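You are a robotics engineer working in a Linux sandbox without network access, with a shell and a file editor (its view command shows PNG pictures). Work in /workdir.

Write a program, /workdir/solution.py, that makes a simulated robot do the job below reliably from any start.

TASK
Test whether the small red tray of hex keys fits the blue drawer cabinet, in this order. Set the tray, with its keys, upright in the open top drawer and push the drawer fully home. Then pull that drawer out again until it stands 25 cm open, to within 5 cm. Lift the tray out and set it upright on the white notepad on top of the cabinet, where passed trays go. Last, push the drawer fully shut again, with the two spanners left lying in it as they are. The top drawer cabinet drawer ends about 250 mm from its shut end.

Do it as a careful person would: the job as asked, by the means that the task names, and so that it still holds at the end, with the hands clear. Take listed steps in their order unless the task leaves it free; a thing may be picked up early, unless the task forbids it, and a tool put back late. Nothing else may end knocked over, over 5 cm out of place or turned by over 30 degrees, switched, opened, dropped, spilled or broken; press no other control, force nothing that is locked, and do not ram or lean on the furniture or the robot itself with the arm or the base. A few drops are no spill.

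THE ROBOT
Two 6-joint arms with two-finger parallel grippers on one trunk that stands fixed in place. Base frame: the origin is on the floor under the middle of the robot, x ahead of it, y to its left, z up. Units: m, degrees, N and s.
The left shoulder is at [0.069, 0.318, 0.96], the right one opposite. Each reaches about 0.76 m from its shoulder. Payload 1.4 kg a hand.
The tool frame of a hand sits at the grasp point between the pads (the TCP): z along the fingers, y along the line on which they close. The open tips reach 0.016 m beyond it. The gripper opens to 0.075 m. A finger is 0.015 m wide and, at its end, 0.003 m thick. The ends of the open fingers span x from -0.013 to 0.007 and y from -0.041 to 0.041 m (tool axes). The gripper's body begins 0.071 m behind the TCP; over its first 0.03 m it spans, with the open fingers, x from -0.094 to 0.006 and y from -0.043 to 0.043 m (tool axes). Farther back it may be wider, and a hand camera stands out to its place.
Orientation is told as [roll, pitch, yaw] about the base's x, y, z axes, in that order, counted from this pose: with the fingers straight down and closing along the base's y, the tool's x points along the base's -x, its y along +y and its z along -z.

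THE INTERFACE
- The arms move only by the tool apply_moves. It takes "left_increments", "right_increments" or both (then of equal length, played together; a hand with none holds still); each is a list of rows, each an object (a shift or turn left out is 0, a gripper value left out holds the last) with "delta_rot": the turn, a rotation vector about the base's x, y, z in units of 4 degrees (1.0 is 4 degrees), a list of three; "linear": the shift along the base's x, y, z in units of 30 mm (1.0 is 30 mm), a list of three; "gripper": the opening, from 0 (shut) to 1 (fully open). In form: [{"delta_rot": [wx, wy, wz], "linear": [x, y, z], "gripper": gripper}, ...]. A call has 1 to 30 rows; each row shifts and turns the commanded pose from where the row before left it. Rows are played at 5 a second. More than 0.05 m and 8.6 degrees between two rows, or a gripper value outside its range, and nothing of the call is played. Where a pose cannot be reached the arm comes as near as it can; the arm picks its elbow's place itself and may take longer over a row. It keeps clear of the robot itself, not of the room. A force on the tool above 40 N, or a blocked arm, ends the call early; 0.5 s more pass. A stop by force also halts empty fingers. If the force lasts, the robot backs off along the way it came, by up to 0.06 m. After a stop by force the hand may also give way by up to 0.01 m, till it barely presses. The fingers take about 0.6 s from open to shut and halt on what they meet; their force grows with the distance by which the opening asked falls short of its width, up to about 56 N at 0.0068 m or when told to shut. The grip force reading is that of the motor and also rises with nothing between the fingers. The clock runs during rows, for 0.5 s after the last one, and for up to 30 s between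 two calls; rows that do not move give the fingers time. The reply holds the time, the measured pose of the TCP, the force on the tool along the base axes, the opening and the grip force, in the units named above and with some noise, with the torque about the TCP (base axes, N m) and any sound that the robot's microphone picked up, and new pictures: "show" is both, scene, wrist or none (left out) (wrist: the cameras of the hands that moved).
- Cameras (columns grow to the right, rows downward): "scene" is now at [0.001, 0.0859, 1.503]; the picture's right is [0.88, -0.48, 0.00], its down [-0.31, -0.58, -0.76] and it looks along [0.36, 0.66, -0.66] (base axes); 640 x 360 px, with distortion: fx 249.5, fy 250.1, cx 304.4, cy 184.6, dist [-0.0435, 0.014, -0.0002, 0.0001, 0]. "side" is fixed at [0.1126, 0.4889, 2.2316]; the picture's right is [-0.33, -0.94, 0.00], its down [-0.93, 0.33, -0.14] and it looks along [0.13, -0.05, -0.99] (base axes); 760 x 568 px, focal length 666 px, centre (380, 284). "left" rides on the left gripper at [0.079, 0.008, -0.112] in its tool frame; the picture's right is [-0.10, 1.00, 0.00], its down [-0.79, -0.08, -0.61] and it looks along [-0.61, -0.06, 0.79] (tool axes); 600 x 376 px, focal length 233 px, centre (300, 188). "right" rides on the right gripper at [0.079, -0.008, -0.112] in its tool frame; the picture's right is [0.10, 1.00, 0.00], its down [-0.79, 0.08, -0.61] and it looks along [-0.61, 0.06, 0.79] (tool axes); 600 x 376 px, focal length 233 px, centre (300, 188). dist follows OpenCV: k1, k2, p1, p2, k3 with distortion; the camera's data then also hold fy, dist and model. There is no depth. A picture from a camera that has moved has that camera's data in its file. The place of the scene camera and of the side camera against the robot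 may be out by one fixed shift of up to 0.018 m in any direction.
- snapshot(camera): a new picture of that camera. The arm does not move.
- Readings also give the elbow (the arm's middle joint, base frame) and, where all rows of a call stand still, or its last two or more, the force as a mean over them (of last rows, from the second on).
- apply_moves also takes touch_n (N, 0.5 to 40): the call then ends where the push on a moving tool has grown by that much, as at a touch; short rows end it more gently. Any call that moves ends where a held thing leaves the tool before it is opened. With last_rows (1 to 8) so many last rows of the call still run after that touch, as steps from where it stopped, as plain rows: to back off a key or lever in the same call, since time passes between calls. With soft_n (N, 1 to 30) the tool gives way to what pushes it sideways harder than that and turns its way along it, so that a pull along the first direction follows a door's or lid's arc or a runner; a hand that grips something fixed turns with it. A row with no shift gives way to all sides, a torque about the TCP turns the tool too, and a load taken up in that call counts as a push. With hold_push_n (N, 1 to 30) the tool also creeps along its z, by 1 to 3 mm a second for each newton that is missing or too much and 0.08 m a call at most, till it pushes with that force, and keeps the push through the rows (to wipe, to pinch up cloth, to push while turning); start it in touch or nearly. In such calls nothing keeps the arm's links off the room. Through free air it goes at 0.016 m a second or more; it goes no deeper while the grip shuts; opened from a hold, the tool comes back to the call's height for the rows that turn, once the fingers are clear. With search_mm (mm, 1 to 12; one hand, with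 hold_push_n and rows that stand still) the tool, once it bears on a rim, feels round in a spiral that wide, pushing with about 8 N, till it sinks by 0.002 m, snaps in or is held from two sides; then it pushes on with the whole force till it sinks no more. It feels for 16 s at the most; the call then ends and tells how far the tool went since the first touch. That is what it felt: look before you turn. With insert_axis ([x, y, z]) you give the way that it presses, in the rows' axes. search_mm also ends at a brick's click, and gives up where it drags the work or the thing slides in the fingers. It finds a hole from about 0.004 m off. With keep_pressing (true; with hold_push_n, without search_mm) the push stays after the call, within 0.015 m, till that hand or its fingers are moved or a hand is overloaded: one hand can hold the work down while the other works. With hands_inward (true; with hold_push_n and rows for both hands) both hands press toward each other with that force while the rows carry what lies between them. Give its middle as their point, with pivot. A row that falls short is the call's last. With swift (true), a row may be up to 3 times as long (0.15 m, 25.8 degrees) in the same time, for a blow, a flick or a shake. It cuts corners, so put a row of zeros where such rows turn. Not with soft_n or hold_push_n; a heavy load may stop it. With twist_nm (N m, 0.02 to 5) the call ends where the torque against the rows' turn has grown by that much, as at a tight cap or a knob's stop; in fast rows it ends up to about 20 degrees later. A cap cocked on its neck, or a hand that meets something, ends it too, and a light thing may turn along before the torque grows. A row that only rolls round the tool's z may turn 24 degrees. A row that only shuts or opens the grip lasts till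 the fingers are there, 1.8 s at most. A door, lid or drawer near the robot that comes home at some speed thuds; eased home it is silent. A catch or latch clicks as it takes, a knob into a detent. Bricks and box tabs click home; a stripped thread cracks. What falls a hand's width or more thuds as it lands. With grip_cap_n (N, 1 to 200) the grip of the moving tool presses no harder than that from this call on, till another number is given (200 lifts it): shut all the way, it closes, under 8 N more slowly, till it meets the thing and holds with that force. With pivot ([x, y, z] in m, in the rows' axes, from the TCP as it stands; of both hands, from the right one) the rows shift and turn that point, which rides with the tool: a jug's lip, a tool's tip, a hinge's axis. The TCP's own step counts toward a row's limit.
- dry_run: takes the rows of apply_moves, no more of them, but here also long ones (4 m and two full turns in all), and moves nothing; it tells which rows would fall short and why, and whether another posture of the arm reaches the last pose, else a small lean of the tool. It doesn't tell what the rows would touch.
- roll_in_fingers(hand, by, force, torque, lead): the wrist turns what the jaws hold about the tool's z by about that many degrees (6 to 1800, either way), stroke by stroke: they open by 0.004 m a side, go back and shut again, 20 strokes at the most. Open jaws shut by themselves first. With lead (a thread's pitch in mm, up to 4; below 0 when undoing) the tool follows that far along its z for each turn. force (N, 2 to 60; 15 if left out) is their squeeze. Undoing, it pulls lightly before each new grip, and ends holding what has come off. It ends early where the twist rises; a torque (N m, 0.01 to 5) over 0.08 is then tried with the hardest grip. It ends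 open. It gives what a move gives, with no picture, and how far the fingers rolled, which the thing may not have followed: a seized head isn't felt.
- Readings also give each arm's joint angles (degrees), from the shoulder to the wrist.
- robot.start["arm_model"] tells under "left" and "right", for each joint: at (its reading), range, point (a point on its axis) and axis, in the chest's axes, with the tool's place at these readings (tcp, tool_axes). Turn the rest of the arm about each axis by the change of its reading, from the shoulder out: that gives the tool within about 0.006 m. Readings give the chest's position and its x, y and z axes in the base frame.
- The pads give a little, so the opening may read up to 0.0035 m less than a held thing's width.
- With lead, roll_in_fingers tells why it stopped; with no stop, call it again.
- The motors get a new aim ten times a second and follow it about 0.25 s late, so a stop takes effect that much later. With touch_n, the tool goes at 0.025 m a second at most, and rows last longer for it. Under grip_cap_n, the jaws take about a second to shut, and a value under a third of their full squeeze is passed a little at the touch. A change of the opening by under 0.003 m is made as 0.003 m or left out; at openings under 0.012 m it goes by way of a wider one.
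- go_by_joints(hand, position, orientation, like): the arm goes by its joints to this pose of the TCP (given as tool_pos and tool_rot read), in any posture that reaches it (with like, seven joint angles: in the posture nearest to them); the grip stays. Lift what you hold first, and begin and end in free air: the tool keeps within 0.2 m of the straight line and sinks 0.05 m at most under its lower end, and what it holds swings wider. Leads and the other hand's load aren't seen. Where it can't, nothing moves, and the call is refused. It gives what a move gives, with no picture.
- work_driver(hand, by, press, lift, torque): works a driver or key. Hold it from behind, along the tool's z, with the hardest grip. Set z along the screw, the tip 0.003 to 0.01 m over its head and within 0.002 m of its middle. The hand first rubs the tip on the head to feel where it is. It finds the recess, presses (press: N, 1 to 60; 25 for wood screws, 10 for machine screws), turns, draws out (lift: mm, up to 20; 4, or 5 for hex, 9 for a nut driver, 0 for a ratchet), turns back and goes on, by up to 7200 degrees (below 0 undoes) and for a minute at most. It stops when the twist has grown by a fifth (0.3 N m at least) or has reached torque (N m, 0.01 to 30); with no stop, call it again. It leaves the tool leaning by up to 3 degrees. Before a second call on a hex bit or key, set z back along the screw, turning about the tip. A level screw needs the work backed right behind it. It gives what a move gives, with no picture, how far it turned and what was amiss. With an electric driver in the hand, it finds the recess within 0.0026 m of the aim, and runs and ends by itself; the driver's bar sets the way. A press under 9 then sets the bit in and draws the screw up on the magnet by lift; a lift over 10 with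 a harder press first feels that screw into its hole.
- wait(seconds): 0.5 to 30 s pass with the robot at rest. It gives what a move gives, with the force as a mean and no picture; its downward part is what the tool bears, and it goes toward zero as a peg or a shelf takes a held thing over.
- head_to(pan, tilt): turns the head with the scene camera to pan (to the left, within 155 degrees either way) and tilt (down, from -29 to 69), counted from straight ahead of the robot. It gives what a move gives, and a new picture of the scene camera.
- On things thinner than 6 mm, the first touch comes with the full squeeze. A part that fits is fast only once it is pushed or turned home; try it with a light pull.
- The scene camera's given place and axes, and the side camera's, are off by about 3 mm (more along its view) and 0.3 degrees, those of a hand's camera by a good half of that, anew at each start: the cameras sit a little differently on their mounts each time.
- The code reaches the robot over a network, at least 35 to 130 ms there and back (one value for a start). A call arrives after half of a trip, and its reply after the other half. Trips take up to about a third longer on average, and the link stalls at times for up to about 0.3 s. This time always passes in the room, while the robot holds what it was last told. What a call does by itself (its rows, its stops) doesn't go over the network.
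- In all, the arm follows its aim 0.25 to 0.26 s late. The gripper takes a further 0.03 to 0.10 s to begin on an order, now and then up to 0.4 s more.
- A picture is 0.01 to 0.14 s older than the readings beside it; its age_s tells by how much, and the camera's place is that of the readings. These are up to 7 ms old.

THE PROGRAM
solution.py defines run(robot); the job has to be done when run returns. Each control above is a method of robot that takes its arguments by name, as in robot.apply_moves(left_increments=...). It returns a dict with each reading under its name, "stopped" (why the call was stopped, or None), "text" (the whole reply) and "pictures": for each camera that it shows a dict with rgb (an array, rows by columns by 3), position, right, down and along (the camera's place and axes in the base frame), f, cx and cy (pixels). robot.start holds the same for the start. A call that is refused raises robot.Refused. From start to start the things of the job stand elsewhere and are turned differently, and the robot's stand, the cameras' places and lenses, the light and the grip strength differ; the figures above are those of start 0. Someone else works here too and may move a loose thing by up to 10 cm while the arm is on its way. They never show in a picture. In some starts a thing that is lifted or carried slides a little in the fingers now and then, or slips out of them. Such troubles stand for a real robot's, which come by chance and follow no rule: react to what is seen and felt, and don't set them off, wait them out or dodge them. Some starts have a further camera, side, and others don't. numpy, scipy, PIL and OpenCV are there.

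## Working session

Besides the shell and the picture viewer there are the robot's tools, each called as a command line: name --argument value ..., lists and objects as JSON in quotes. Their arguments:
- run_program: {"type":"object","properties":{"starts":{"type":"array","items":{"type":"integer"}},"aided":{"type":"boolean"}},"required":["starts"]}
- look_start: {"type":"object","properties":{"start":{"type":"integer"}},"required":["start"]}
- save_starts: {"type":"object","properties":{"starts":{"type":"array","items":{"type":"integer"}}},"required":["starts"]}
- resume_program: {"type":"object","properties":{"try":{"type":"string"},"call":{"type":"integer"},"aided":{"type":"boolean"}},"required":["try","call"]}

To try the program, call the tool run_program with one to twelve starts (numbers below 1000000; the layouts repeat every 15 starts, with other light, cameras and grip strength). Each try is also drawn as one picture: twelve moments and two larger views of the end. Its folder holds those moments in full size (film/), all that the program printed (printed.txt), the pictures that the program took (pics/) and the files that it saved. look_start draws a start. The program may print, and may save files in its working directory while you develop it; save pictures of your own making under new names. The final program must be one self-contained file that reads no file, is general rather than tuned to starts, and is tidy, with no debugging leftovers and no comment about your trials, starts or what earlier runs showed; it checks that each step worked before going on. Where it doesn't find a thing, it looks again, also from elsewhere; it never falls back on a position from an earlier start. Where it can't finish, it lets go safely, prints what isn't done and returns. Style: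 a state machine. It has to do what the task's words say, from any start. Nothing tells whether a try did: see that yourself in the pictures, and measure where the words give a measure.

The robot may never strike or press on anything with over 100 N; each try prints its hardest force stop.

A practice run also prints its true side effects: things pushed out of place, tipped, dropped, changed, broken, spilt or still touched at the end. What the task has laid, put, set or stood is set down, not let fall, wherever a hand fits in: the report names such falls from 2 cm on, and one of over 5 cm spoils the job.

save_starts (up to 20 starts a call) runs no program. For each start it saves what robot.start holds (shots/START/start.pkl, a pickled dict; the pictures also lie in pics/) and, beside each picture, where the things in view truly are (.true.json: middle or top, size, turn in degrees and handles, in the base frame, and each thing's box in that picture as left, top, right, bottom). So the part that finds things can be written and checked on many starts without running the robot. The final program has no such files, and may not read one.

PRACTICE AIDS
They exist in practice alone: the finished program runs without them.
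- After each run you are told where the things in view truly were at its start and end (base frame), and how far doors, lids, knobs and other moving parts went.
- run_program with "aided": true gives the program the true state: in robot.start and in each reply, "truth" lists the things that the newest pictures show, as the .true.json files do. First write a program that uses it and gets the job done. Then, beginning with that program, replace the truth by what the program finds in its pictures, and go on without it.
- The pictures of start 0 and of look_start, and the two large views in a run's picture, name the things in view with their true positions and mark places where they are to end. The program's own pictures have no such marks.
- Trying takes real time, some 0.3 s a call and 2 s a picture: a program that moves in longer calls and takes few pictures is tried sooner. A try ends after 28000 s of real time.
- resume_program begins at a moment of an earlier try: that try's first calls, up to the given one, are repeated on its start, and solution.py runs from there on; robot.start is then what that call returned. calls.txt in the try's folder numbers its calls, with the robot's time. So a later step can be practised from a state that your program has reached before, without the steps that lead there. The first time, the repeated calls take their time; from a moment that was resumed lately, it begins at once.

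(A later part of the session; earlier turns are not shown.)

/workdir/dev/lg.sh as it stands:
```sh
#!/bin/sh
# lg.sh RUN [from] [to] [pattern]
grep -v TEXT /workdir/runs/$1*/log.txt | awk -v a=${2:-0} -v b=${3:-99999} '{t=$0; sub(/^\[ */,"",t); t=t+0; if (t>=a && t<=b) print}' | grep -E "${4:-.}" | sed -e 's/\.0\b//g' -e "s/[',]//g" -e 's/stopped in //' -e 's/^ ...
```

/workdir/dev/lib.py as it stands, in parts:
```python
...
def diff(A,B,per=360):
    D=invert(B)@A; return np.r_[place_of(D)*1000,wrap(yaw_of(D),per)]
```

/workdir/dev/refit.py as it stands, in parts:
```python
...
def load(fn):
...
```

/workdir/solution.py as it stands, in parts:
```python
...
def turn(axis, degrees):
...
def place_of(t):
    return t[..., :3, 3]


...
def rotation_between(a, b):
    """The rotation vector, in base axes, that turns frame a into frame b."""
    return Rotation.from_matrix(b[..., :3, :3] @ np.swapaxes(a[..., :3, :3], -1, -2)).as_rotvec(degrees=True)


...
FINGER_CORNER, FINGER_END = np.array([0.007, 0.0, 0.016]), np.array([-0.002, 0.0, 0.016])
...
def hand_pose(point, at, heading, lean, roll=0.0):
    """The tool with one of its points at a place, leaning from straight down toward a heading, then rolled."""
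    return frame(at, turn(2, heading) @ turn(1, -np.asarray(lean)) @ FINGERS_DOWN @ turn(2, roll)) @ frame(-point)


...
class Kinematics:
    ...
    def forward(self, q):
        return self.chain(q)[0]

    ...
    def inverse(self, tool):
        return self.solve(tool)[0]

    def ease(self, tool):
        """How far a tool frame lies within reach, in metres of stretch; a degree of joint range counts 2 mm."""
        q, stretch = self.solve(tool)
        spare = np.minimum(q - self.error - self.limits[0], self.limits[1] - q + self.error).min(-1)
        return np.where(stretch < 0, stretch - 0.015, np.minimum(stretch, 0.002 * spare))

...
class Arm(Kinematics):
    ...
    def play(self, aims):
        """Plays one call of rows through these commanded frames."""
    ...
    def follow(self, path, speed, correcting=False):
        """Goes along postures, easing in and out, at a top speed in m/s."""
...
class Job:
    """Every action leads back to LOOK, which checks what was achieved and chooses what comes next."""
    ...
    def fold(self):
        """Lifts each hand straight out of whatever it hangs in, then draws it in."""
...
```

```bash
cd /workdir && W=250 dev/lg.sh 017_start10 0 200 | head -90; grep TEXT runs/017_start10/log.txt | head -12 | cut -c1-400; cat runs/017_start10/calls.txt | head -50 | cut -c1-200
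```

```text
[0] >> fold 
[3] #1 l n12 tip [389.5 299.4 967.7] lag [1.2 0.3 -0.6] F [-4.9 0 -2.1] gap 0.075 q [-0 24 74 82 -0 0] 
[8.4] #2 l n24 tip [168.2 427.2 1059] lag [0.4 1.6 -0.9] F [1.7 -1.7 2.3] gap 0.075 q [50 -46 115 70 -0 -0] 
[11.6] #3 r n13 tip [299.4 -296.9 976.5] lag [0.6 -0.7 4.1] F [0.1 0 -2.1] gap 0.075 q [0 4 98 78 -1 -0] 
[16.8] #4 r n23 tip [169.7 -430.3 1059.2] lag [-2.3 0.8 -1.1] F [1 -0.2 0.6] gap 0.075 q [-50 -45 115 69 -0 -0] 
[16.8] >> look 
[20.9] #7 r n3 tip [575.2 -115 1059.2] lag [0.5 0.8 -1.1] F [-0.2 0.4 2.5] gap 0.075 q [-50 -45 115 70 0 0] 
[22] fit005 S [tray] {cab: 0.99 dra: 0.97 pad: 1 tra: 1} tray [255.9 122 960] y-0 t0 err[1 0 0] -0 T0 | pad [165.9 230.3 960] y92 t0 err[-0 3 0] -0 T0 | open 249.4 (250) 
[22] >> stow tray [255.9 122 960] y-0 t0 err[1 0 0] -0 T0 | pad [165.9 230.3 960] y92 t0 err[-0 3 0] -0 T0 | open 249.4 (250)
[22] >> take 
[27.2] #9 r n4 tip [574.4 -112 1059] lag [0.6 0.9 -0.9] F [-0.6 0.8 1.4] gap 0.075 q [-50 -46 115 70 0 0] 
[32.8] #10 r n25 tip [280.9 122.2 1014.6] lag [-3.1 -1 -2.9] F [2.9 -6.1 -2.6] gap 0.075 q [-20 36 50 72 -37 -56] 
[32.8] fit006 W [tray] {cab: 0.99 dra: 1 pad: 0.86 tra: 0.99} tray [255.3 121.4 960.1] y-0 t0.1 err[0 -0 0] -0 T0 | pad [165.9 229.7 960] y92 t0 err[-0 2 0] -0 T0 | open 249.2 (250) dq [-0.4 1.4 -0.5 5.6 -0.7 3.9]
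[35.8] #12 r n8 tip [263.9 120.7 987.4] lag [-0.8 -0.3 4.7] F [-2.7 6.1 2.8] gap 0.075 q [-17 34 60 63 -37 -54] 
[35.8] fit007 W [tray] {cab: 1 dra: 1 pad: 0.8 tra: 0.99} tray [255.4 121.2 960.1] y-0 t0.1 err[0 -1 0] -0 T0 | pad [165.8 229.6 960] y92 t0 err[-0 2 0] -0 T0 | open 249 (250) dq [-0.5 1.6 -0.5 5.6 -0.8 3.9]
[38.4] #14 r n6 tip [254.8 121.1 964.7] lag [0.2 -1.1 2.6] F [-1.3 3.8 2.2] gap 0.075 q [-17 34 65 57 -37 -53] 
[38.4] fit008 W [tray] {cab: 1 dra: 1 pad: 0.89 tra: 0.99} tray [255.4 121.5 960.2] y-0 t0.2 err[0 -0 0] -0 T0 | pad [165.8 229.5 960] y92 t0 err[-0 2 0] -0 T0 | open 248.9 (250) dq [-0.6 1.7 -0.9 5.8 -0.8 3.9]
[40.8] #16 r n4 tip [256 120.3 965] lag [-1.3 0.4 3] F [-0.5 1.6 -0.2] gap 0.063 q [-17 33 66 56 -36 -52] 
[40.8] >> hold_over 
[42.4] #17 r n5 tip [258.1 120 989.6] lag [-0.5 2.8 1] F [2.5 -5.4 -3.4] gap 0.063 q [-17 34 58 63 -36 -52] 
[42.4] fit009 W [tray] {cab: 1 dra: 1 pad: 1 tra: 0.98} tray [257.5 120.1 985.3] y-1 t0.8 err[1 -0 0] -1 T1 | pad [165.8 229.4 960] y92 t0 err[-0 2 0] -0 T0 | open 248.9 (250) dq [-0.4 1.6 -1 6.1 -0.8 3.8]
[42.4] >> hold_over 
[49.3] #19 r n28 tip [131.6 -107.6 993] lag [-3.2 -0.9 9] F [-1.9 1.5 -0.6] gap 0.063 q [15 19 81 49 -31 -41] 
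[49.3] fit010 W [tray] {cab: 1 dra: 1 tra: 0.98} tray [131.5 -102.9 989.2] y20 t0.5 err[-6 -2 0] 0 T0 | pad [165.7 229.5 960] y92 t0 err[-0 2 0] -0 T0 | open 248.8 (250) dq [-0.9 1.5 -1.1 6.3 -0.9 3.4]
[49.3] >> set_down 
[49.3] >> hold_over 
[53.7] #21 r n15 tip [128.6 -108.8 864.1] lag [-2.4 -0.8 -1.3] F [0.6 0.7 0.4] gap 0.063 q [16 24 105 20 -31 -40] 
[53.7] fit011 W [tray] {dra: 0.85 tra: 0.99} tray [127.9 -108.3 861.2] y20 t0.6 err[-5 -3 1] 0 T0 | pad [165.7 229.5 960] y92 t0 err[-0 2 0] -0 T0 | open 248.9 (250) dq [-0.7 1.3 -1.1 6.2 -0.9 3.2]
[57.8] #23 r n14 tip [127.1 -107.5 842.6] lag [0.3 -0.7 -6.9] F [-0.3 -0 3.4] gap 0.063 q [15 26 107 15 -31 -40] 
[59.2] #24 r n4 tip [125.4 -106.4 843] lag [1.8 -1.6 -7.5] F [0.6 -0.8 2.2] gap 0.075 q [15 26 107 14 -32 -40] 
[62.6] #25 r n14 tip [148 -98 890.7] lag [-0.1 1 8.3] F [-1.3 0.4 -2.6] gap 0.075 q [12 19 105 25 -33 -43] 
[62.6] >> look 
[66.7] #26 r n17 tip [362.2 -9.8 1032.6] lag [3.5 -1.6 0.3] F [-1.3 2.1 -0.6] gap 0.075 q [-16 -11 104 52 -18 -24] 
[70.7] #27 r n17 tip [568.6 -102.9 1059.5] lag [1.5 -2.7 -2.8] F [-1.6 0.4 -0.3] gap 0.075 q [-50 -45 115 70 -0 0] 
[79.4] #31 r n24 tip [125.7 18.2 1068.8] lag [52.1 -36.6 -15.6] F [21.5 -14.3 -21.9] gap 0.075 q [11 43 24 76 1 -0] 
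[79.4] !! TROUBLE look the right arm was stopped: the rows fell short
[79.4] >> let_go tray [127.6 -106 837] y20 t0 err[-4 -1 -0] 0 T0 | pad [165.7 229.5 960] y92 t0 err[-0 2 0] -0 T0 | open 248.9 (250)
[79.4] >> look 
[80.9] #33 r n27 tip [134 14.4 1027.4] lag [454.7 -114.2 25.7] F [3.6 -2.9 -3.7] gap 0.075 q [11 45 28 77 0 -0] 
[80.9] !! TROUBLE look the right arm was stopped: row 1 (right hand): the force on the tool passed its limit at 40 N (the readings are from after the stop); the commanded pose is now the measured one
[80.9] >> let_go tray [127.6 -106 837] y20 t0 err[-4 -1 -0] 0 T0 | pad [165.7 229.5 960] y92 t0 err[-0 2 0] -0 T0 | open 248.9 (250)
[80.9] >> look 
[87] #34 r n27 tip [567.8 -104.4 1058.8] lag [0.7 0.7 -0.7] F [-0.9 0.4 1.9] gap 0.075 q [-50 -45 115 70 -1 -0] 
[95.4] #37 r n24 tip [127.4 16.5 1088.9] lag [48.9 -34.5 -36.3] F [-0.4 0.6 -4.2] gap 0.075 q [11 42 22 76 0 0] 
[95.4] fit012 W [cabinet] {cab: 0.01 dra: 0} open 248.9 (250) dq [-0.8 1.4 -1 6.1 -0.9 3.2]
[95.4] fit013 W [drawer] {cab: 0.01} open 295 (250) dq [-0.8 1.4 -1 6.1 -0.9 3.2]
[95.4] fit014 W [pad] {cab: 0 pad: 0.46} pad [7.2 402 960] y88 t0 err[-159 174 0] -4 T0 | open 295 (250) dq [-0.8 1.4 -1 6.1 -0.9 3.2]
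[95.4] fit015 W [pad] {cab: 0 pad: 0} pad [165.7 229.5 960] y92 t0 err[-0 2 0] -0 T0 | open 295 (250) dq [-0.8 1.4 -1 6.1 -0.9 3.2]
[95.4] fit016 W [tray] {cab: 0.01 tra: 0.56} tray [-55.8 397 965] y96 t5 err[-187 501 128] 76 T0 | open 295 (250) dq [-0.8 1.4 -1 6.1 -0.9 3.2]
[95.4] fit017 W [tray] {cab: 0.01} tray [127.6 -106 837] y20 t0 err[-4 -1 -0] 0 T0 | open 295 (250) dq [-0.8 1.4 -1 6.1 -0.9 3.2]
[95.4] fit018 W [tray] {cab: 0.01 tra: 0.54} tray [-55.8 397 970] y96 t5 err[-187 501 133] 76 T0 | open 295 (250) dq [-0.8 1.4 -1 6.1 -0.9 3.2]
[103.5] #39 r n10 tip [80 -103.9 1022.7] lag [44.5 -36.8 32.8] F [-3.3 1 2.1] gap 0.075 q [25 43 33 74 -1 -2] 
[103.5] fit019 W [cabinet] {cab: 1 dra: 1} open 249.1 (250) dq [-0.8 1.4 -0.9 6.2 -0.9 3.4]
[103.5] fit020 W [drawer] {cab: 1 dra: 1} open 247.9 (250) dq [-0.8 1.5 -0.9 6 -0.9 3.3]
[103.5] !! TROUBLE look the pad and the tray cannot be seen
[103.5] >> let_go open 247.9 (250)
[107.8] #41 r n8 tip [74 -82.6 1020.4] lag [44 -32.8 22.1] F [-2.8 0.8 1.4] gap 0.075 q [23 45 31 73 -3 -3] 
[107.8] >> look 
[114.4] #42 r n30 tip [532.8 -62.9 1033] lag [46.3 -36 24] F [1.9 1.6 2.3] gap 0.075 q [-25 -46 126 55 21 15] 
[121.8] #45 r n21 tip [136.1 14 1023.2] lag [44.2 -35.8 31.6] F [6.8 -3.9 -6.2] gap 0.075 q [10 43 32 74 0 -0] 
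[121.8] fit021 W [cabinet] {cab: 1 dra: 0.98} open 247.6 (250) dq [-0.6 2.8 -0 7.1 -0.9 3.5]
[121.8] fit022 W [drawer] {cab: 1 dra: 1} open 247.2 (250) dq [-0.6 2.9 -0 7 -0.9 3.5]
[121.8] fit023 W [pad] {cab: 1 dra: 1 pad: 0.99} pad [155.5 230 960] y92 t0 err[-11 2 -0] -0 T0 | open 246.8 (250) dq [-0.5 2.9 0 6.9 -0.9 3.5]
[127] #47 r n10 tip [86.9 -105.9 1024.9] lag [45.2 -37.5 31.1] F [-9.3 3.3 5.4] gap 0.075 q [25 41 36 74 -1 -2] 
[127] fit024 W [cabinet] {cab: 1 dra: 0.99} open 246.6 (250) dq [-0.8 1.6 -0.9 5.8 -0.8 3.3]
[127] fit025 W [drawer] {cab: 1 dra: 0.99} open 246.4 (250) dq [-0.8 1.6 -0.9 5.8 -0.8 3.3]
[127] fit026 W [pad] {cab: 1 dra: 0.99 pad: 1} pad [157.3 228.2 960] y92 t0 err[-9 0 -0] -0 T0 | open 246.3 (250) dq [-0.8 1.7 -0.9 5.8 -0.8 3.3]
[127] !! TROUBLE look the tray cannot be seen
[127] >> let_go pad [157.3 228.2 960] y92 t0 err[-9 0 -0] -0 T0 | open 246.3 (250)
[131.9] #49 r n8 tip [77.5 -80.3 1046.1] lag [45.4 -34 23.4] F [6 -2.9 -5.4] gap 0.075 q [22 39 36 70 -2 -4] 
[131.9] >> look 
[138.3] #50 r n29 tip [530.4 -65.5 1033.1] lag [46.8 -36.2 22.6] F [0.3 1.7 2.2] gap 0.075 q [-24 -46 126 55 21 16] 
[145.7] #53 r n21 tip [135.1 15.5 1029.1] lag [43.2 -36.6 25.7] F [8.7 -6.2 -7.5] gap 0.075 q [10 44 30 75 0 -0] 
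[145.7] fit027 W [cabinet] {cab: 0.02 dra: 0.61} open 246.3 (250) dq [-0.8 1.6 -0.9 5.9 -0.8 3.2]
[145.7] fit028 W [drawer] {cab: 0.03} open 275 (250) dq [-0.8 1.6 -0.9 5.9 -0.8 3.2]
[145.7] fit029 W [pad] {cab: 0.04 dra: 0.52 pad: 0.47} pad [61.2 405 960] y96 t0 err[-105 177 0] 4 T0 | open 275 (250) dq [-0.8 1.6 -0.9 5.9 -0.8 3.2]
[145.7] fit030 W [pad] {cab: 0.03 pad: 0} pad [157.3 228.2 960] y92 t0 err[-9 0 -0] -0 T0 | open 275 (250) dq [-0.8 1.6 -0.9 5.9 -0.8 3.2]
[145.7] fit031 W [tray] {cab: 0.03 dra: 0.61 tra: 0.1} tray [24 -93 837] y64 t0 err[-108 12 0] 44 T0 | open 275 (250) dq [-0.8 1.6 -0.9 5.9 -0.8 3.2]
[145.7] fit032 W [tray] {cab: 0.03 dra: 0.55 tra: 0.1} tray [24 -93 842] y64 t0 err[-108 12 5] 44 T0 | open 275 (250) dq [-0.8 1.6 -0.9 5.9 -0.8 3.2]
[152.2] #55 r n10 tip [78.5 -104.3 1024.2] lag [45.4 -36.6 34.6] F [-7.3 1.6 4.5] gap 0.075 q [25 43 33 75 -1 -1] 
[152.2] fit033 W [cabinet] {cab: 1 dra: 1} open 247.2 (250) dq [-0.8 1.6 -0.9 5.8 -0.9 3.2]
[152.2] fit034 W [drawer] {cab: 1 dra: 1} open 246.4 (250) dq [-0.8 1.7 -0.8 5.7 -0.8 3.2]
[152.2] !! TROUBLE look the pad and the tray cannot be seen
[152.2] >> let_go open 246.4 (250)
[156.8] #57 r n8 tip [70.9 -83.4 1019.8] lag [44.4 -32.8 22.4] F [11 -4.7 -6.2] gap 0.075 q [23 45 31 73 -2 -2] 
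[156.8] >> look 
[163.4] #58 r n30 tip [530.9 -63.2 1032.9] lag [46.7 -36.4 24.1] F [-0.1 1.1 2] gap 0.075 q [-24 -46 126 55 21 16] 
[170.8] #61 r n21 tip [135.2 15.7 1031.3] lag [42.8 -36.6 23.2] F [7.3 -4.8 -7.1] gap 0.075 q [10 44 30 75 0 -0] 
[170.8] fit035 W [cabinet] {cab: 0 dra: 0.59} open 246.4 (250) dq [-0.8 1.6 -0.8 5.8 -0.8 3.2]
[170.8] fit036 W [drawer] {cab: 0.01 dra: 0.61} open 275 (250) dq [-0.8 1.6 -0.8 5.8 -0.8 3.2]
[  80.1]    TEXT ['stopped in row 1 (right hand): the force on the tool passed its limit at 40 N (the readings are from after the stop); the commanded pose is now the measured one']
1 3.0 s apply_moves
2 8.4 s apply_moves
3 11.6 s apply_moves
4 16.8 s apply_moves
5 16.8 s snapshot
6 18.6 s head_to
7 20.9 s apply_moves
8 22.0 s head_to
9 27.2 s apply_moves
10 32.8 s apply_moves
11 32.8 s snapshot
12 35.8 s apply_moves
13 35.8 s snapshot
14 38.4 s apply_moves
15 38.5 s snapshot
16 40.8 s apply_moves
17 42.4 s apply_moves
18 42.5 s snapshot
19 49.3 s apply_moves
20 49.4 s snapshot
21 53.7 s apply_moves
22 53.8 s snapshot
23 57.8 s apply_moves
24 59.2 s apply_moves
25 62.6 s apply_moves
26 66.7 s apply_moves
27 70.7 s apply_moves
28 71.7 s head_to
29 73.0 s head_to
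30 78.5 s apply_moves
31 79.4 s go_by_joints
32 80.1 s apply_moves
33 80.9 s go_by_joints
34 87.0 s apply_moves
35 88.2 s head_to
36 89.5 s head_to
37 95.4 s apply_moves
38 95.4 s snapshot
39 103.5 s apply_moves
40 103.5 s snapshot
41 107.8 s apply_moves
42 114.4 s apply_moves
43 115.7 s head_to
44 117.0 s head_to
45 121.8 s apply_moves
46 121.9 s snapshot
47 127.0 s apply_moves
48 127.1 s snapshot
49 131.9 s apply_moves
50 138.3 s apply_moves
```

```bash
cd /workdir && cat src/*.py > solution.py && cat >> solution.py <<'EOF'


def run(robot):
    job = Job(robot); job.fold(); arm = job.arms[1]
    np.set_printoptions(precision=1, suppress=True, linewidth=200)
    above = hand_pose(FINGER_END, arm.base + turn(2, 11) @ [0.5, 0, 0.18], 11, 25)
    goal = arm.inverse(above); print('goal', goal, arm.ease(above), arm.limits)
    path = np.linspace(arm.q, goal, 13)
    for k in range(12):
        try: arm.follow(np.linspace(path[k], path[k+1], 5), 0.17)
        except Trouble as e: print('T', e)
        print(k, path[k+1], arm.q, 1000 * (place_of(arm.aim) - place_of(arm.read_pose)), arm.reply['right_contact_force'], [l[:200] for l in arm.reply['text'].split('\n') if not l.startswith(('left_', 'right_', 'chest', 'head', 'clock'))])
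    arm.follow(np.linspace(arm.q, path[0], 30), 0.17)
    print(arm.q, 1000 * (place_of(arm.aim) - place_of(arm.read_pose)))
    try: arm.follow(np.linspace(arm.q, goal, 30), 0.17)
    except Trouble as e: print('T', e)
    print(arm.q, 1000 * (place_of(arm.aim) - place_of(arm.read_pose)), arm.reply['text'])
EOF
python -m py_compile solution.py
```

```text
(no output)
```

run_program --starts '[10]' --aided true

```text
start 10: the program ran to its end; ended at 49 s after 20 calls; force stops 1, the hardest at 40 N; side effects: none; picture: runs/018_start10/film.png
truly, at the start (base frame, m): hex key tray middle [0.569, -0.364, 0.969], turned -135.0 degrees; top drawer cabinet drawer inside top [0.643, -0.077, 0.837], turned -135.0 degrees; top drawer cabinet drawer middle [0.577, -0.011, 0.863], slid to 0.25 (shut 0.0, open 0.375); notepad middle [0.707, -0.376, 0.964], turned -43.0 degrees; paint brush middle [0.403, -0.474, 0.868], turned -45.0 degrees; blank flange middle [0.304, -0.544, 0.871], turned -135.0 degrees; 6 mm hex key middle [0.565, -0.363, 0.967], turned -135.0 degrees; 5 mm hex key middle [0.575, -0.365, 0.966], turned -135.0 degrees; 4 mm hex key middle [0.585, -0.366, 0.966], turned -135.0 degrees; adjustable spanner middle [0.603, 0.062, 0.845], turned -147.0 degrees; grease tin middle [0.177, -0.601, 0.877], turned -135.0 degrees; spanner middle [0.678, -0.105, 0.841], turned -103.0 degrees; bronze bush middle [0.057, -0.665, 0.87], turned -135.0 degrees
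truly, at the end (base frame, m): hex key tray middle [0.569, -0.364, 0.969], turned -135.0 degrees; top drawer cabinet drawer inside top [0.643, -0.077, 0.837], turned -135.0 degrees; top drawer cabinet drawer middle [0.577, -0.011, 0.863], slid to 0.25 (shut 0.0, open 0.375); notepad middle [0.707, -0.376, 0.964], turned -43.0 degrees; 6 mm hex key middle [0.565, -0.363, 0.967], turned -135.0 degrees; 5 mm hex key middle [0.575, -0.365, 0.966], turned -135.0 degrees; 4 mm hex key middle [0.585, -0.366, 0.966], turned -135.0 degrees; spanner middle [0.678, -0.105, 0.841], turned -103.0 degrees; adjustable spanner middle [0.603, 0.062, 0.845], turned -147.0 degrees; second drawer cabinet drawer middle [0.753, -0.188, 0.755], slid to 0.0 (shut 0.0, open 0.375); paint brush middle [0.403, -0.474, 0.868], turned -45.0 degrees; third drawer cabinet drawer middle [0.753, -0.188, 0.647], slid to 0.0 (shut 0.0, open 0.375)
truly, parts that move: top drawer cabinet drawer slides from 0 (shut) to 375 (open) mm: 250 at the start, 250 to 250 on the way, 250 at the end; second drawer cabinet drawer slides from 0 (shut) to 375 (open) mm: 0 at the start, 0 to 0 on the way, 0 at the end; third drawer cabinet drawer slides from 0 (shut) to 375 (open) mm: 0 at the start, 0 to 0 on the way, 0 at the end
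]
4 [-24.5  -8.4  72.8  81.2   0.1   0.1] [-24.3  -8.2  72.9  81.1   0.3   0.2] [ 0.4  0.7 -0.4] [-1.2, 0.1, -4.2] ["right joints allow a turn about the tool's z of: [120.0, -120.0]"]
5 [-19.5  -1.   64.4  83.6   0.1   0.1] [-19.5  -0.7  64.4  83.4   0.1  -0. ] [ 0.4  1.9 -0.5] [-2.4, 0.4, -4.4] ["right joints allow a turn about the tool's z of: [120.0, -120.0]"]
6 [-14.4   6.5  56.   85.9   0.    0.1] [-14.5   6.8  55.6  83.9  -0.1   0.3] [-7.4  3.6 -5.1] [-6.0, -0.3, -9.2] ["right joints allow a turn about the tool's z of: [120.0, -120.0]"]
7 [-9.3 13.9 47.5 88.3  0.   0. ] [-9.3 14.  47.6 82.7  0.2 -0.1] [-18.5   3.9  -9.9] [-4.8, 0.5, -6.9] ["right joints allow a turn about the tool's z of: [120.0, -120.0]"]
8 [-4.2 21.3 39.1 90.6  0.   0. ] [-4.4 21.3 39.3 81.  -0.2  0.2] [-24.5   4.5 -13.5] [-8.2, 0.8, -12.2] ["right joints allow a turn about the tool's z of: [120.0, -120.0]"]
9 [ 0.8 28.8 30.6 92.9  0.   0. ] [ 0.9 28.  32.8 78.1  0.2 -0.1] [-31.7   0.3 -15.6] [-7.7, -0.6, -12.1] ["right joints allow a turn about the tool's z of: [120.0, -120.0]"]
10 [ 5.9 36.2 22.2 95.3  0.   0. ] [ 5.9 34.4 26.2 74.5 -0.1  0.2] [-40.3  -2.1 -23.7] [-8.0, -1.1, -11.4] ["right joints allow a turn about the tool's z of: [120.0, -120.0]"]
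T the right arm was stopped: stopped in row 7 (right hand): the force on the tool passed its limit at 40 N (the readings are from after the stop); the commanded pose is now the measured one
11 [11.  43.6 13.8 97.6  0.   0. ] [ 7.2 37.2 26.6 70.1  0.1 -0.2] [-1.2 -0.5 -5.9] [1.3, 1.1, 3.2] ['stops so far: 1, the hardest at 40 N']
[-49.7 -45.8 114.9  69.6  -0.   -0. ] [-1.  -1.2 -1.2]
T the right arm was stopped: the rows fell short
[10.9 44.  24.8 68.6  0.6  0.1] [-0.9  1.8 30.5] clock: 49.1
left_tool_pos: [0.1647, 0.4248, 1.0752]
left_tool_rot: [-0.4, -40.2, 50.5]
left_contact_force: [0.7, -1.3, 1.2]
left_moment: [-0.02, -0.03, 0.07]
left_finger_gap: 0.075
left_grip_force: 0.0
left_joint angles: [-50.2, -45.3, 0.0, 115.0, 70.1, 89.8, 0.2]
left_elbow: [-0.0471, 0.1709, 1.146]
right_tool_pos: [0.5907, -0.1991, 1.0882]
right_tool_rot: [-0.5, -42.6, 10.8]
right_contact_force: [-0.4, -0.2, -6.4]
right_moment: [-0.06, 0.08, -0.01]
right_finger_gap: 0.075
right_grip_force: 0.2
right_joint angles: [10.9, 43.9, 0.0, 24.9, 68.5, 90.5, 0.1]
right_elbow: [0.2588, -0.261, 1.1499]
chest position: [-0.0, 0.0001, 0.9602]
chest axes: [[1.0, 0.0, 0.0], [0.0, 1.0, 0.0], [0.0, 0.0, 1.0]]
head pan, tilt: [-9.2, 54.0]
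stops so far: 1, the hardest at 40 N
```

```bash
cd /workdir && head -12 runs/018_start10/printed.txt | cut -c1-260; python - <<'EOF'
import pickle
s=pickle.load(open('shots/0/start.pkl','rb'))
print(s['arm_model']['right'])
EOF
cat runs/0{12,13,14}*/log.txt | grep -o 'q \[.*\]' | grep -v dq | python -c "
import sys,numpy as np,ast
Q=np.array([ast.literal_eval(l[2:]) for l in sys.stdin if l.count(',')==5 and '.0' in l])
print(len(Q)); print(np.percentile(Q,[0,1,50,99,100],axis=0))"
```

```text
goal [11.  43.6 13.8 97.6  0.   0. ] -0.09275043093956369 [[-148.   -88.    19.8  -88.   -88.  -118. ]
 [ 173.   118.   175.    88.    88.   118. ]]
0 [-44.9 -38.1 106.6  71.9   0.1   0.1] [-45.1 -37.6 106.8  71.6   0.6   0.7] [0.7 2.2 1.7] [-0.4, 0.9, -2.5] ["right joints allow a turn about the tool's z of: [140.0, -140.0]"]
1 [-39.8 -30.7  98.2  74.2   0.1   0.1] [-39.6 -30.1  98.2  74.1   0.3   0.3] [0.2 1.4 1.3] [-2.4, -0.4, -7.0] ["right joints allow a turn about the tool's z of: [130.0, -130.0]"]
2 [-34.7 -23.3  89.7  76.5   0.1   0.1] [-34.6 -23.   90.   76.3   0.2   0.4] [0.2 0.9 0.8] [-1.1, 0.0, -3.1] ["right joints allow a turn about the tool's z of: [130.0, -130.0]"]
3 [-29.6 -15.8  81.3  78.9   0.1   0.1] [-29.5 -15.3  81.   78.9   0.3   0.3] [-0.2  1.4 -0.3] [1.3, -0.1, 0.8] ["right joints allow a turn about the tool's z of: [130.0, -130.0]"]
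4 [-24.5  -8.4  72.8  81.2   0.1   0.1] [-24.3  -8.2  72.9  81.1   0.3   0.2] [ 0.4  0.7 -0.4] [-1.2, 0.1, -4.2] ["right joints allow a turn about the tool's z of: [120.0, -120.0]"]
5 [-19.5  -1.   64.4  83.6   0.1   0.1] [-19.5  -0.7  64.4  83.4   0.1  -0. ] [ 0.4  1.9 -0.5] [-2.4, 0.4, -4.4] ["right joints allow a turn about the tool's z of: [120.0, -120.0]"]
6 [-14.4   6.5  56.   85.9   0.    0.1] [-14.5   6.8  55.6  83.9  -0.1   0.3] [-7.4  3.6 -5.1] [-6.0, -0.3, -9.2] ["right joints allow a turn about the tool's z of: [120.0, -120.0]"]
7 [-9.3 13.9 47.5 88.3  0.   0. ] [-9.3 14.  47.6 82.7  0.2 -0.1] [-18.5   3.9  -9.9] [-4.8, 0.5, -6.9] ["right joints allow a turn about the tool's z of: [120.0, -120.0]"]
8 [-4.2 21.3 39.1 90.6  0.   0. ] [-4.4 21.3 39.3 81.  -0.2  0.2] [-24.5   4.5 -13.5] [-8.2, 0.8, -12.2] ["right joints allow a turn about the tool's z of: [120.0, -120.0]"]
9 [ 0.8 28.8 30.6 92.9  0.   0. ] [ 0.9 28.  32.8 78.1  0.2 -0.1] [-31.7   0.3 -15.6] [-7.7, -0.6, -12.1] ["right joints allow a turn about the tool's z of: [120.0, -120.0]"]
{'at': [-0.13, 26.77, 0.0, 93.2, 59.63, 90.41, -0.29], 'range': [[-148.0, 173.0], [-88.0, 118.0], [0.0, 0.0], [2.0, 175.0], [-88.0, 88.0], [2.0, 178.0], [-118.0, 118.0]], 'point': [[0.06, -0.3, -0.0409], [0.08, -0.3, 0.0], [0.08, -0.3, 0.0], [0.1989, -0.3003, 0.2357], [0.4411, -0.3008, 0.1653], [0.4811, -0.301, 0.0916], [0.4419, -0.3011, 0.056]], 'axis': [[0.0, 0.0, 1.0], [0.0023, 1.0, 0.0], [0.0, 0.0, 0.0], [0.0023, 1.0, 0.0], [0.0023, 1.0, 0.0], [-1.0, 0.0023, -0.007], [0.007, -0.0072, -1.0]], 'slides': [False, False, False, False, False, False, False], 'tcp': [0.3988, -0.3022, -0.0753], 'tool_axes': [[-1.0, -0.0028, -0.007], [-0.0027, 1.0, -0.0073], [0.007, -0.0072, -1.0]]}
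3204
[[-90.   -46.    -2.   -79.   -48.   -94.  ]
 [-67.82 -46.    -1.2  -64.   -46.   -91.  ]
 [  0.9   29.    76.     8.     0.    -7.  ]
 [103.    75.   119.    82.    77.    85.  ]
 [138.    78.   128.    85.    79.    87.  ]]
```

```bash
cd /workdir && cat src/*.py > solution.py && cat >> solution.py <<'EOF'


def run(robot):
    job = Job(robot); job.fold(); arm = job.arms[1]
    np.set_printoptions(precision=1, suppress=True, linewidth=200)
    def other(rep): return [l[:600] for l in rep['text'].split('\n') if not l.startswith(('left_', 'right_', 'chest', 'head', 'clock', 'right joints'))]
    def dry(qs):
        frames = np.concatenate([arm.aim[None], arm.forward(np.array(qs, float))])
        shifts, turns = np.diff(place_of(frames), axis=0) / 0.03, rotation_between(frames[:-1], frames[1:]) / 4
        rows = [{"linear": s.tolist(), "delta_rot": t.tolist()} for s, t in zip(shifts, turns)]
        print(np.array(qs[-1]), other(robot.dry_run(right_increments=rows)))
    arm.follow(np.linspace(arm.q, [-10, 10, 55, 70, 0, 0], 20), 0.17)
    for goal in ([-10, 10, 55, 84, 0, 0], [-10, 10, 55, 87.5, 0, 0], [-10, 21, 39, 84, 0, 0], [-10, 21, 39, 87, 0, 0], [-10, 34, 26, 80, 0, 0], [-10, 44, 20, 80, 0, 0]):
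        dry(np.linspace(arm.q, goal, 10))
    for p in (78, 82, 84, 86, 88, 88, 84, 78):
        arm.play(arm.forward(np.linspace(arm.inverse(arm.aim), [-10, 10, 55, p, 0, 0], 5)))
        print(p, arm.q, arm.reply['right_joint angles'], 1000 * (place_of(arm.aim) - place_of(arm.read_pose)), arm.reply['right_contact_force'], other(arm.reply))
    for e in (45, 35, 30, 26, 23, 20, 23, 35, 55):
        arm.play(arm.forward(np.linspace(arm.inverse(arm.aim), [-10, 10 + (55 - e) * .8, e, 78, 0, 0], 8)))
        print(e, arm.q, arm.reply['right_joint angles'], 1000 * (place_of(arm.aim) - place_of(arm.read_pose)), arm.reply['right_contact_force'], other(arm.reply))
EOF
python -m py_compile solution.py
```

```text
(no output)
```

run_program --starts '[10]' --aided true

```text
start 10: the program crashed; ended at 46 s after 25 calls; force stops 1, the hardest at 40 N; side effects: none; picture: runs/019_start10/film.png
truly, at the start (base frame, m): hex key tray middle [0.569, -0.364, 0.969], turned -135.0 degrees; top drawer cabinet drawer inside top [0.643, -0.077, 0.837], turned -135.0 degrees; top drawer cabinet drawer middle [0.577, -0.011, 0.863], slid to 0.25 (shut 0.0, open 0.375); notepad middle [0.707, -0.376, 0.964], turned -43.0 degrees; paint brush middle [0.403, -0.474, 0.868], turned -45.0 degrees; blank flange middle [0.304, -0.544, 0.871], turned -135.0 degrees; 6 mm hex key middle [0.565, -0.363, 0.967], turned -135.0 degrees; 5 mm hex key middle [0.575, -0.365, 0.966], turned -135.0 degrees; 4 mm hex key middle [0.585, -0.366, 0.966], turned -135.0 degrees; adjustable spanner middle [0.603, 0.062, 0.845], turned -147.0 degrees; grease tin middle [0.177, -0.601, 0.877], turned -135.0 degrees; spanner middle [0.678, -0.105, 0.841], turned -103.0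 degrees; bronze bush middle [0.057, -0.665, 0.87], turned -135.0 degrees
truly, at the end (base frame, m): hex key tray middle [0.569, -0.364, 0.969], turned -135.0 degrees; top drawer cabinet drawer inside top [0.643, -0.077, 0.837], turned -135.0 degrees; top drawer cabinet drawer middle [0.577, -0.011, 0.863], slid to 0.25 (shut 0.0, open 0.375); notepad middle [0.707, -0.376, 0.964], turned -43.0 degrees; 6 mm hex key middle [0.565, -0.363, 0.967], turned -135.0 degrees; 5 mm hex key middle [0.575, -0.365, 0.966], turned -135.0 degrees; 4 mm hex key middle [0.585, -0.366, 0.966], turned -135.0 degrees; paint brush middle [0.403, -0.474, 0.868], turned -45.0 degrees; blank flange middle [0.304, -0.544, 0.871], turned -135.0 degrees; spanner middle [0.678, -0.105, 0.841], turned -103.0 degrees; oil can middle [0.523, -0.721, 0.953], turned -125.0 degrees; second drawer cabinet drawer middle [0.753, -0.188, 0.755], slid to 0.0 (shut 0.0, open 0.375)
truly, parts that move: top drawer cabinet drawer slides from 0 (shut) to 375 (open) mm: 250 at the start, 250 to 250 on the way, 250 at the end; second drawer cabinet drawer slides from 0 (shut) to 375 (open) mm: 0 at the start, 0 to 0 on the way, 0 at the end
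 ['every row is in reach']
[-10.  21.  39.  87.   0.   0.] ['every row is in reach']
[-10.  34.  26.  80.   0.   0.] ['every row is in reach']
[-10.  44.  20.  80.   0.   0.] ['every row is in reach']
78 [-10.2  10.3  55.   77.6   0.2   0.5] [-10.2, 10.3, 0.0, 54.9, 77.7, 90.3, 0.5] [-2.   2.2  1. ] [-4.2, 1.9, -6.2] []
82 [-9.9 10.1 55.6 81.5  0.5  0.6] [-9.9, 10.2, 0.0, 55.4, 81.6, 90.4, 0.5] [-1.5  0.8  2.4] [-3.8, 0.1, -4.6] []
84 [-10.   10.2  55.4  83.2   0.3   0.4] [-9.9, 10.1, 0.0, 55.3, 83.3, 90.4, 0.4] [-3.   1.   1.8] [0.8, -0.7, -0.2] []
86 [-10.   10.1  55.3  83.4   0.3   0.2] [-10.0, 10.1, 0.0, 55.2, 83.5, 90.3, 0.2] [-10.    2.8  -1.8] [1.4, -0.8, 1.1] []
88 [-10.1   9.9  55.7  83.5  -0.    0.1] [-10.0, 10.1, 0.0, 55.5, 83.6, 90.0, 0.1] [-16.9   3.3  -3.2] [-0.1, -0.4, -4.2] []
88 [-10.1  10.   55.6  83.5  -0.    0.1] [-10.0, 10.0, 0.0, 55.5, 83.6, 90.0, 0.1] [-16.9   3.3  -3.3] [-0.7, 0.3, -3.2] []
84 [-10.1  10.1  55.   83.3   0.    0. ] [-10.1, 10.2, 0.0, 54.8, 83.3, 90.0, 0.0] [-3.2  1.  -0.8] [0.9, -0.1, 1.4] []
78 [-10.   10.1  54.9  78.8   0.1  -0.1] [-10.0, 10.1, 0.0, 54.8, 78.9, 90.0, -0.1] [ 2.7 -0.4  1.6] [-1.8, 0.4, -1.5] []
45 [-10.   17.4  45.4  77.7  -0.   -0.2] [-10.0, 17.5, 0.0, 45.2, 77.8, 90.0, -0.1] [ 1.2 -0.1 -2.5] [-7.0, 1.0, -8.3] []
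35 [-10.1  26.1  34.6  78.    0.   -0.2] [-10.1, 26.2, 0.0, 34.4, 78.1, 90.0, -0.2] [-0.6  1.  -1.3] [-6.4, 1.4, -8.4] []
30 [-10.2  30.8  28.4  76.1  -0.3  -0.3] [-10.2, 30.9, 0.0, 28.2, 76.2, 89.8, -0.2] [-10.1   2.9  -7.4] [5.8, -2.6, 3.9] []
26 [-10.   33.7  25.6  74.7   0.2  -0.1] [-10.0, 33.6, 0.0, 25.7, 74.6, 90.1, -0.1] [-13.3   3.   -6. ] [6.8, -2.7, 3.9] []
Traceback (most recent call last):
  File "solution.py", line 1514, in run
    arm.play(arm.forward(np.linspace(arm.inverse(arm.aim), [-10, 10 + (55 - e) * .8, e, 78, 0, 0], 8)))
    ~~~~~~~~^^^^^^^^^^^^^^^^^^^^^^^^^^^^^^^^^^^^^^^^^^^^^^^^^^^^^^^^^^^^^^^^^^^^^^^^^^^^^^^^^^^^^^^^^^^
  File "solution.py", line 410, in play
    raise Trouble(f"the {self.side} arm was stopped: {stopped or 'the rows fell short'}")
<run_path>.Trouble: the right arm was stopped: stopped in row 7 (right hand): the force on the tool passed its limit at 40 N (the readings are from after the stop); the commanded pose is now the measured one
```

```bash
cd /workdir && cat runs/019_start10/printed.txt | cut -c1-700
```

```text
[-10.  10.  55.  84.   0.   0.] ['every row is in reach']
[-10.   10.   55.   87.5   0.    0. ] ['every row is in reach']
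[-10.  21.  39.  84.   0.   0.] ['every row is in reach']
[-10.  21.  39.  87.   0.   0.] ['every row is in reach']
[-10.  34.  26.  80.   0.   0.] ['every row is in reach']
[-10.  44.  20.  80.   0.   0.] ['every row is in reach']
78 [-10.2  10.3  55.   77.6   0.2   0.5] [-10.2, 10.3, 0.0, 54.9, 77.7, 90.3, 0.5] [-2.   2.2  1. ] [-4.2, 1.9, -6.2] []
82 [-9.9 10.1 55.6 81.5  0.5  0.6] [-9.9, 10.2, 0.0, 55.4, 81.6, 90.4, 0.5] [-1.5  0.8  2.4] [-3.8, 0.1, -4.6] []
84 [-10.   10.2  55.4  83.2   0.3   0.4] [-9.9, 10.1, 0.0, 55.3, 83.3, 90.4, 0.4] [-3.   1.   1.8] [0.8, -0.7, -0.2] []
86 [-10.   10.1  55.3  83.4   0.3   0.2] [-10.0, 10.1, 0.0, 55.2, 83.5, 90.3, 0.2] [-10.    2.8  -1.8] [1.4, -0.8, 1.1] []
88 [-10.1   9.9  55.7  83.5  -0.    0.1] [-10.0, 10.1, 0.0, 55.5, 83.6, 90.0, 0.1] [-16.9   3.3  -3.2] [-0.1, -0.4, -4.2] []
88 [-10.1  10.   55.6  83.5  -0.    0.1] [-10.0, 10.0, 0.0, 55.5, 83.6, 90.0, 0.1] [-16.9   3.3  -3.3] [-0.7, 0.3, -3.2] []
84 [-10.1  10.1  55.   83.3   0.    0. ] [-10.1, 10.2, 0.0, 54.8, 83.3, 90.0, 0.0] [-3.2  1.  -0.8] [0.9, -0.1, 1.4] []
78 [-10.   10.1  54.9  78.8   0.1  -0.1] [-10.0, 10.1, 0.0, 54.8, 78.9, 90.0, -0.1] [ 2.7 -0.4  1.6] [-1.8, 0.4, -1.5] []
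45 [-10.   17.4  45.4  77.7  -0.   -0.2] [-10.0, 17.5, 0.0, 45.2, 77.8, 90.0, -0.1] [ 1.2 -0.1 -2.5] [-7.0, 1.0, -8.3] []
35 [-10.1  26.1  34.6  78.    0.   -0.2] [-10.1, 26.2, 0.0, 34.4, 78.1, 90.0, -0.2] [-0.6  1.  -1.3] [-6.4, 1.4, -8.4] []
30 [-10.2  30.8  28.4  76.1  -0.3  -0.3] [-10.2, 30.9, 0.0, 28.2, 76.2, 89.8, -0.2] [-10.1   2.9  -7.4] [5.8, -2.6, 3.9] []
26 [-10.   33.7  25.6  74.7   0.2  -0.1] [-10.0, 33.6, 0.0, 25.7, 74.6, 90.1, -0.1] [-13.3   3.   -6. ] [6.8, -2.7, 3.9] []
Traceback (most recent call last):
  File "solution.py", line 1514, in run
    arm.play(arm.forward(np.linspace(arm.inverse(arm.aim), [-10, 10 + (55 - e) * .8, e, 78, 0, 0], 8)))
    ~~~~~~~~^^^^^^^^^^^^^^^^^^^^^^^^^^^^^^^^^^^^^^^^^^^^^^^^^^^^^^^^^^^^^^^^^^^^^^^^^^^^^^^^^^^^^^^^^^^
  File "solution.py", line 410, in play
    raise Trouble(f"the {self.side} arm was stopped: {stopped or 'the rows fell short'}")
<run_path>.Trouble: the right arm was stopped: stopped in row 7 (right hand): the force on the tool passed its limit at 40 N (the readings are from after the stop); the commanded pose is now the measured one
```

```bash
cd /workdir && cat > dev/lagscan.py <<'EOF'
import sys,re,glob,ast,numpy as np
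rows=[]
for pat in sys.argv[1:]:
  for f in sorted(glob.glob(f'runs/{pat}*/log.txt')):
    for l in open(f):
        m=re.search(r'#(\d+) (\w) n(\d+) tip (\[.*?\]) lag (\[.*?\]) F (\[.*?\]) gap (\S+) q (\[.*?\])',l)
        if m: rows.append((f.split('/')[1],int(m[1]),*[np.array(ast.literal_eval(m[i])) for i in (4,5,6,8)],float(m[7])))
Q=np.array([r[5] for r in rows]); L=np.array([np.linalg.norm(r[3]) for r in rows]); F=np.array([np.linalg.norm(r[4]) for r in rows])
print(len(Q)); print(np.percentile(Q,[0,1,50,99,100],axis=0))
for lo,hi in ((0,25),(25,30),(30,35),(35,45),(45,60),(60,200)):
    s=(Q[:,2]>=lo)&(Q[:,2]<hi)
    if s.any(): print(lo,hi,s.sum(),'lag',np.percentile(L[s],[50,90,100]).round(1),'F',np.percentile(F[s],[50,90,100]).round(1),'pitch',np.percentile(Q[s,3],[0,50,100]))
for i in np.argsort(-L)[:8]: print(rows[i])
for i in np.argsort(-F)[:8]: print(rows[i])
EOF
python dev/lagscan.py 012 013 014 015 016 | cut -c1-220
```

```text
3477
[[-90.   -46.    15.   -79.   -48.   -94.  ]
 [-90.   -46.    34.   -64.   -46.   -91.  ]
 [  3.    32.    80.    25.     0.   -15.  ]
 [105.    75.   119.24  82.    77.    86.  ]
 [138.    78.   128.    85.    79.    96.  ]]
0 25 7 lag [3.8 4.9 5.7] F [ 4.3  7.5 10.9] pitch [79. 82. 85.]
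25 30 5 lag [4.2 4.7 4.7] F [4.2 8.  9.2] pitch [74. 79. 85.]
30 35 27 lag [ 6.4  9.7 11.8] F [ 7.  10.7 18.1] pitch [43. 45. 84.]
35 45 99 lag [ 5.9 11.  20.5] F [ 5.5 10.  14.5] pitch [10. 43. 80.]
45 60 499 lag [ 6.7 10.9 25.9] F [ 6.3  8.8 16.6] pitch [-44.  36.  75.]
60 200 2840 lag [ 5.  13.6 60.5] F [ 3.9  7.3 14.2] pitch [-79.  16.  84.]
('014_start39', 32, array([309.2, 173.5, 970.7]), array([  4.4, -27.2, -53.9]), array([ 2.8, -5.1,  5.2]), array([-61.,  36.,  63.,  41.,  18.,  21.]), 0.0182)
('014_start39', 34, array([308.4, 173. , 971.8]), array([  5.2, -26.7, -53.9]), array([ 2.8, -2.6,  5.7]), array([-61.,  36.,  63.,  41.,  18.,  21.]), 0.0028)
('012_start14', 63, array([205.5,  83.8, 998.3]), array([-36.3, -47.2,   5.6]), array([-0.3, -0.3, -0.7]), array([ -9.,  27.,  73.,  42., -36., -38.]), 0.0)
('014_start39', 31, array([310.3, 174.2, 971.2]), array([  5.7, -23.4, -50.7]), array([-0.8,  2.7,  8.2]), array([-61.,  36.,  63.,  41.,  18.,  21.]), 0.0182)
('014_start39', 30, array([309.2, 173.3, 971.4]), array([  2.7, -22.7, -48.8]), array([-0.3,  0.3,  7.8]), array([-61.,  36.,  63.,  41.,  18.,  21.]), 0.0182)
('014_start39', 36, array([295.5, 129.1, 971.3]), array([ -0.2, -26.8, -46.5]), array([-2.1,  3.7,  9.5]), array([-55.,  35.,  63.,  50.,  32.,  41.]), 0.0028)
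('014_start39', 37, array([296.3, 128. , 971.2]), array([ -1. , -25.7, -46.4]), array([-1.4,  3.6,  9. ]), array([-55.,  34.,  64.,  50.,  32.,  41.]), 0.0176)
('014_start39', 29, array([310.7, 174.1, 971.6]), array([  3.4, -17.8, -44.8]), array([ 1.9, -3.7,  6. ]), array([-62.,  36.,  63.,  41.,  18.,  21.]), 0.0182)
('012_start12', 88, array([132.5, 180.1, 997.5]), array([-0.2,  5.7,  2.8]), array([ 10. , -14. ,  -5.6]), array([-8., 52., 34., 44.,  1.,  0.]), 0.0631)
('016_start9', 168, array([ 90.7,  73.5, 989.7]), array([-3. ,  3.7,  4.7]), array([11.8, -9.9, -6.2]), array([-42.,  43.,  51.,  38.,   0.,  -0.]), 0.063)
('014_start39', 51, array([256.9, 133.2, 984.8]), array([-3.1,  2. ,  2.9]), array([  5. , -12.6,  -5.5]), array([-68.,  37.,  59.,  48., -36., -39.]), 0.0628)
('012_start14', 37, array([ 305.5,  163.4, 1010.5]), array([-3.4, -0.6, -1.9]), array([  4.2, -12.6,  -5.7]), array([-25.,  44.,  40.,  74., -46., -61.]), 0.075)
('013_start22', 57, array([  9.4, -33.7, 908.2]), array([-1.2,  3.2,  2.6]), array([13. , -4.5,  3.6]), array([ 27.,  72.,  64., -44.,  47., -90.]), 0.0)
('014_start37', 56, array([  9.6, -32.1, 910.4]), array([-1.2,  8.6,  0.4]), array([12.4, -6.4,  2.1]), array([ 28.,  72.,  62., -43.,  48., -90.]), 0.0)
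('014_start37', 126, array([  7.5, -34.6, 911.3]), array([ 0.9, 11.2, -0.5]), array([11.4, -7.5,  3.2]), array([ 28.,  72.,  63., -44.,  48., -90.]), 0.0)
('014_start30', 128, array([-171.1,  -33.9,  914.1]), array([ 0.2,  8.9, -2.8]), array([  8.2, -10.5,   3.1]), array([102.,  58.,  94., -61.,  43., -90.]), 0.0)
```

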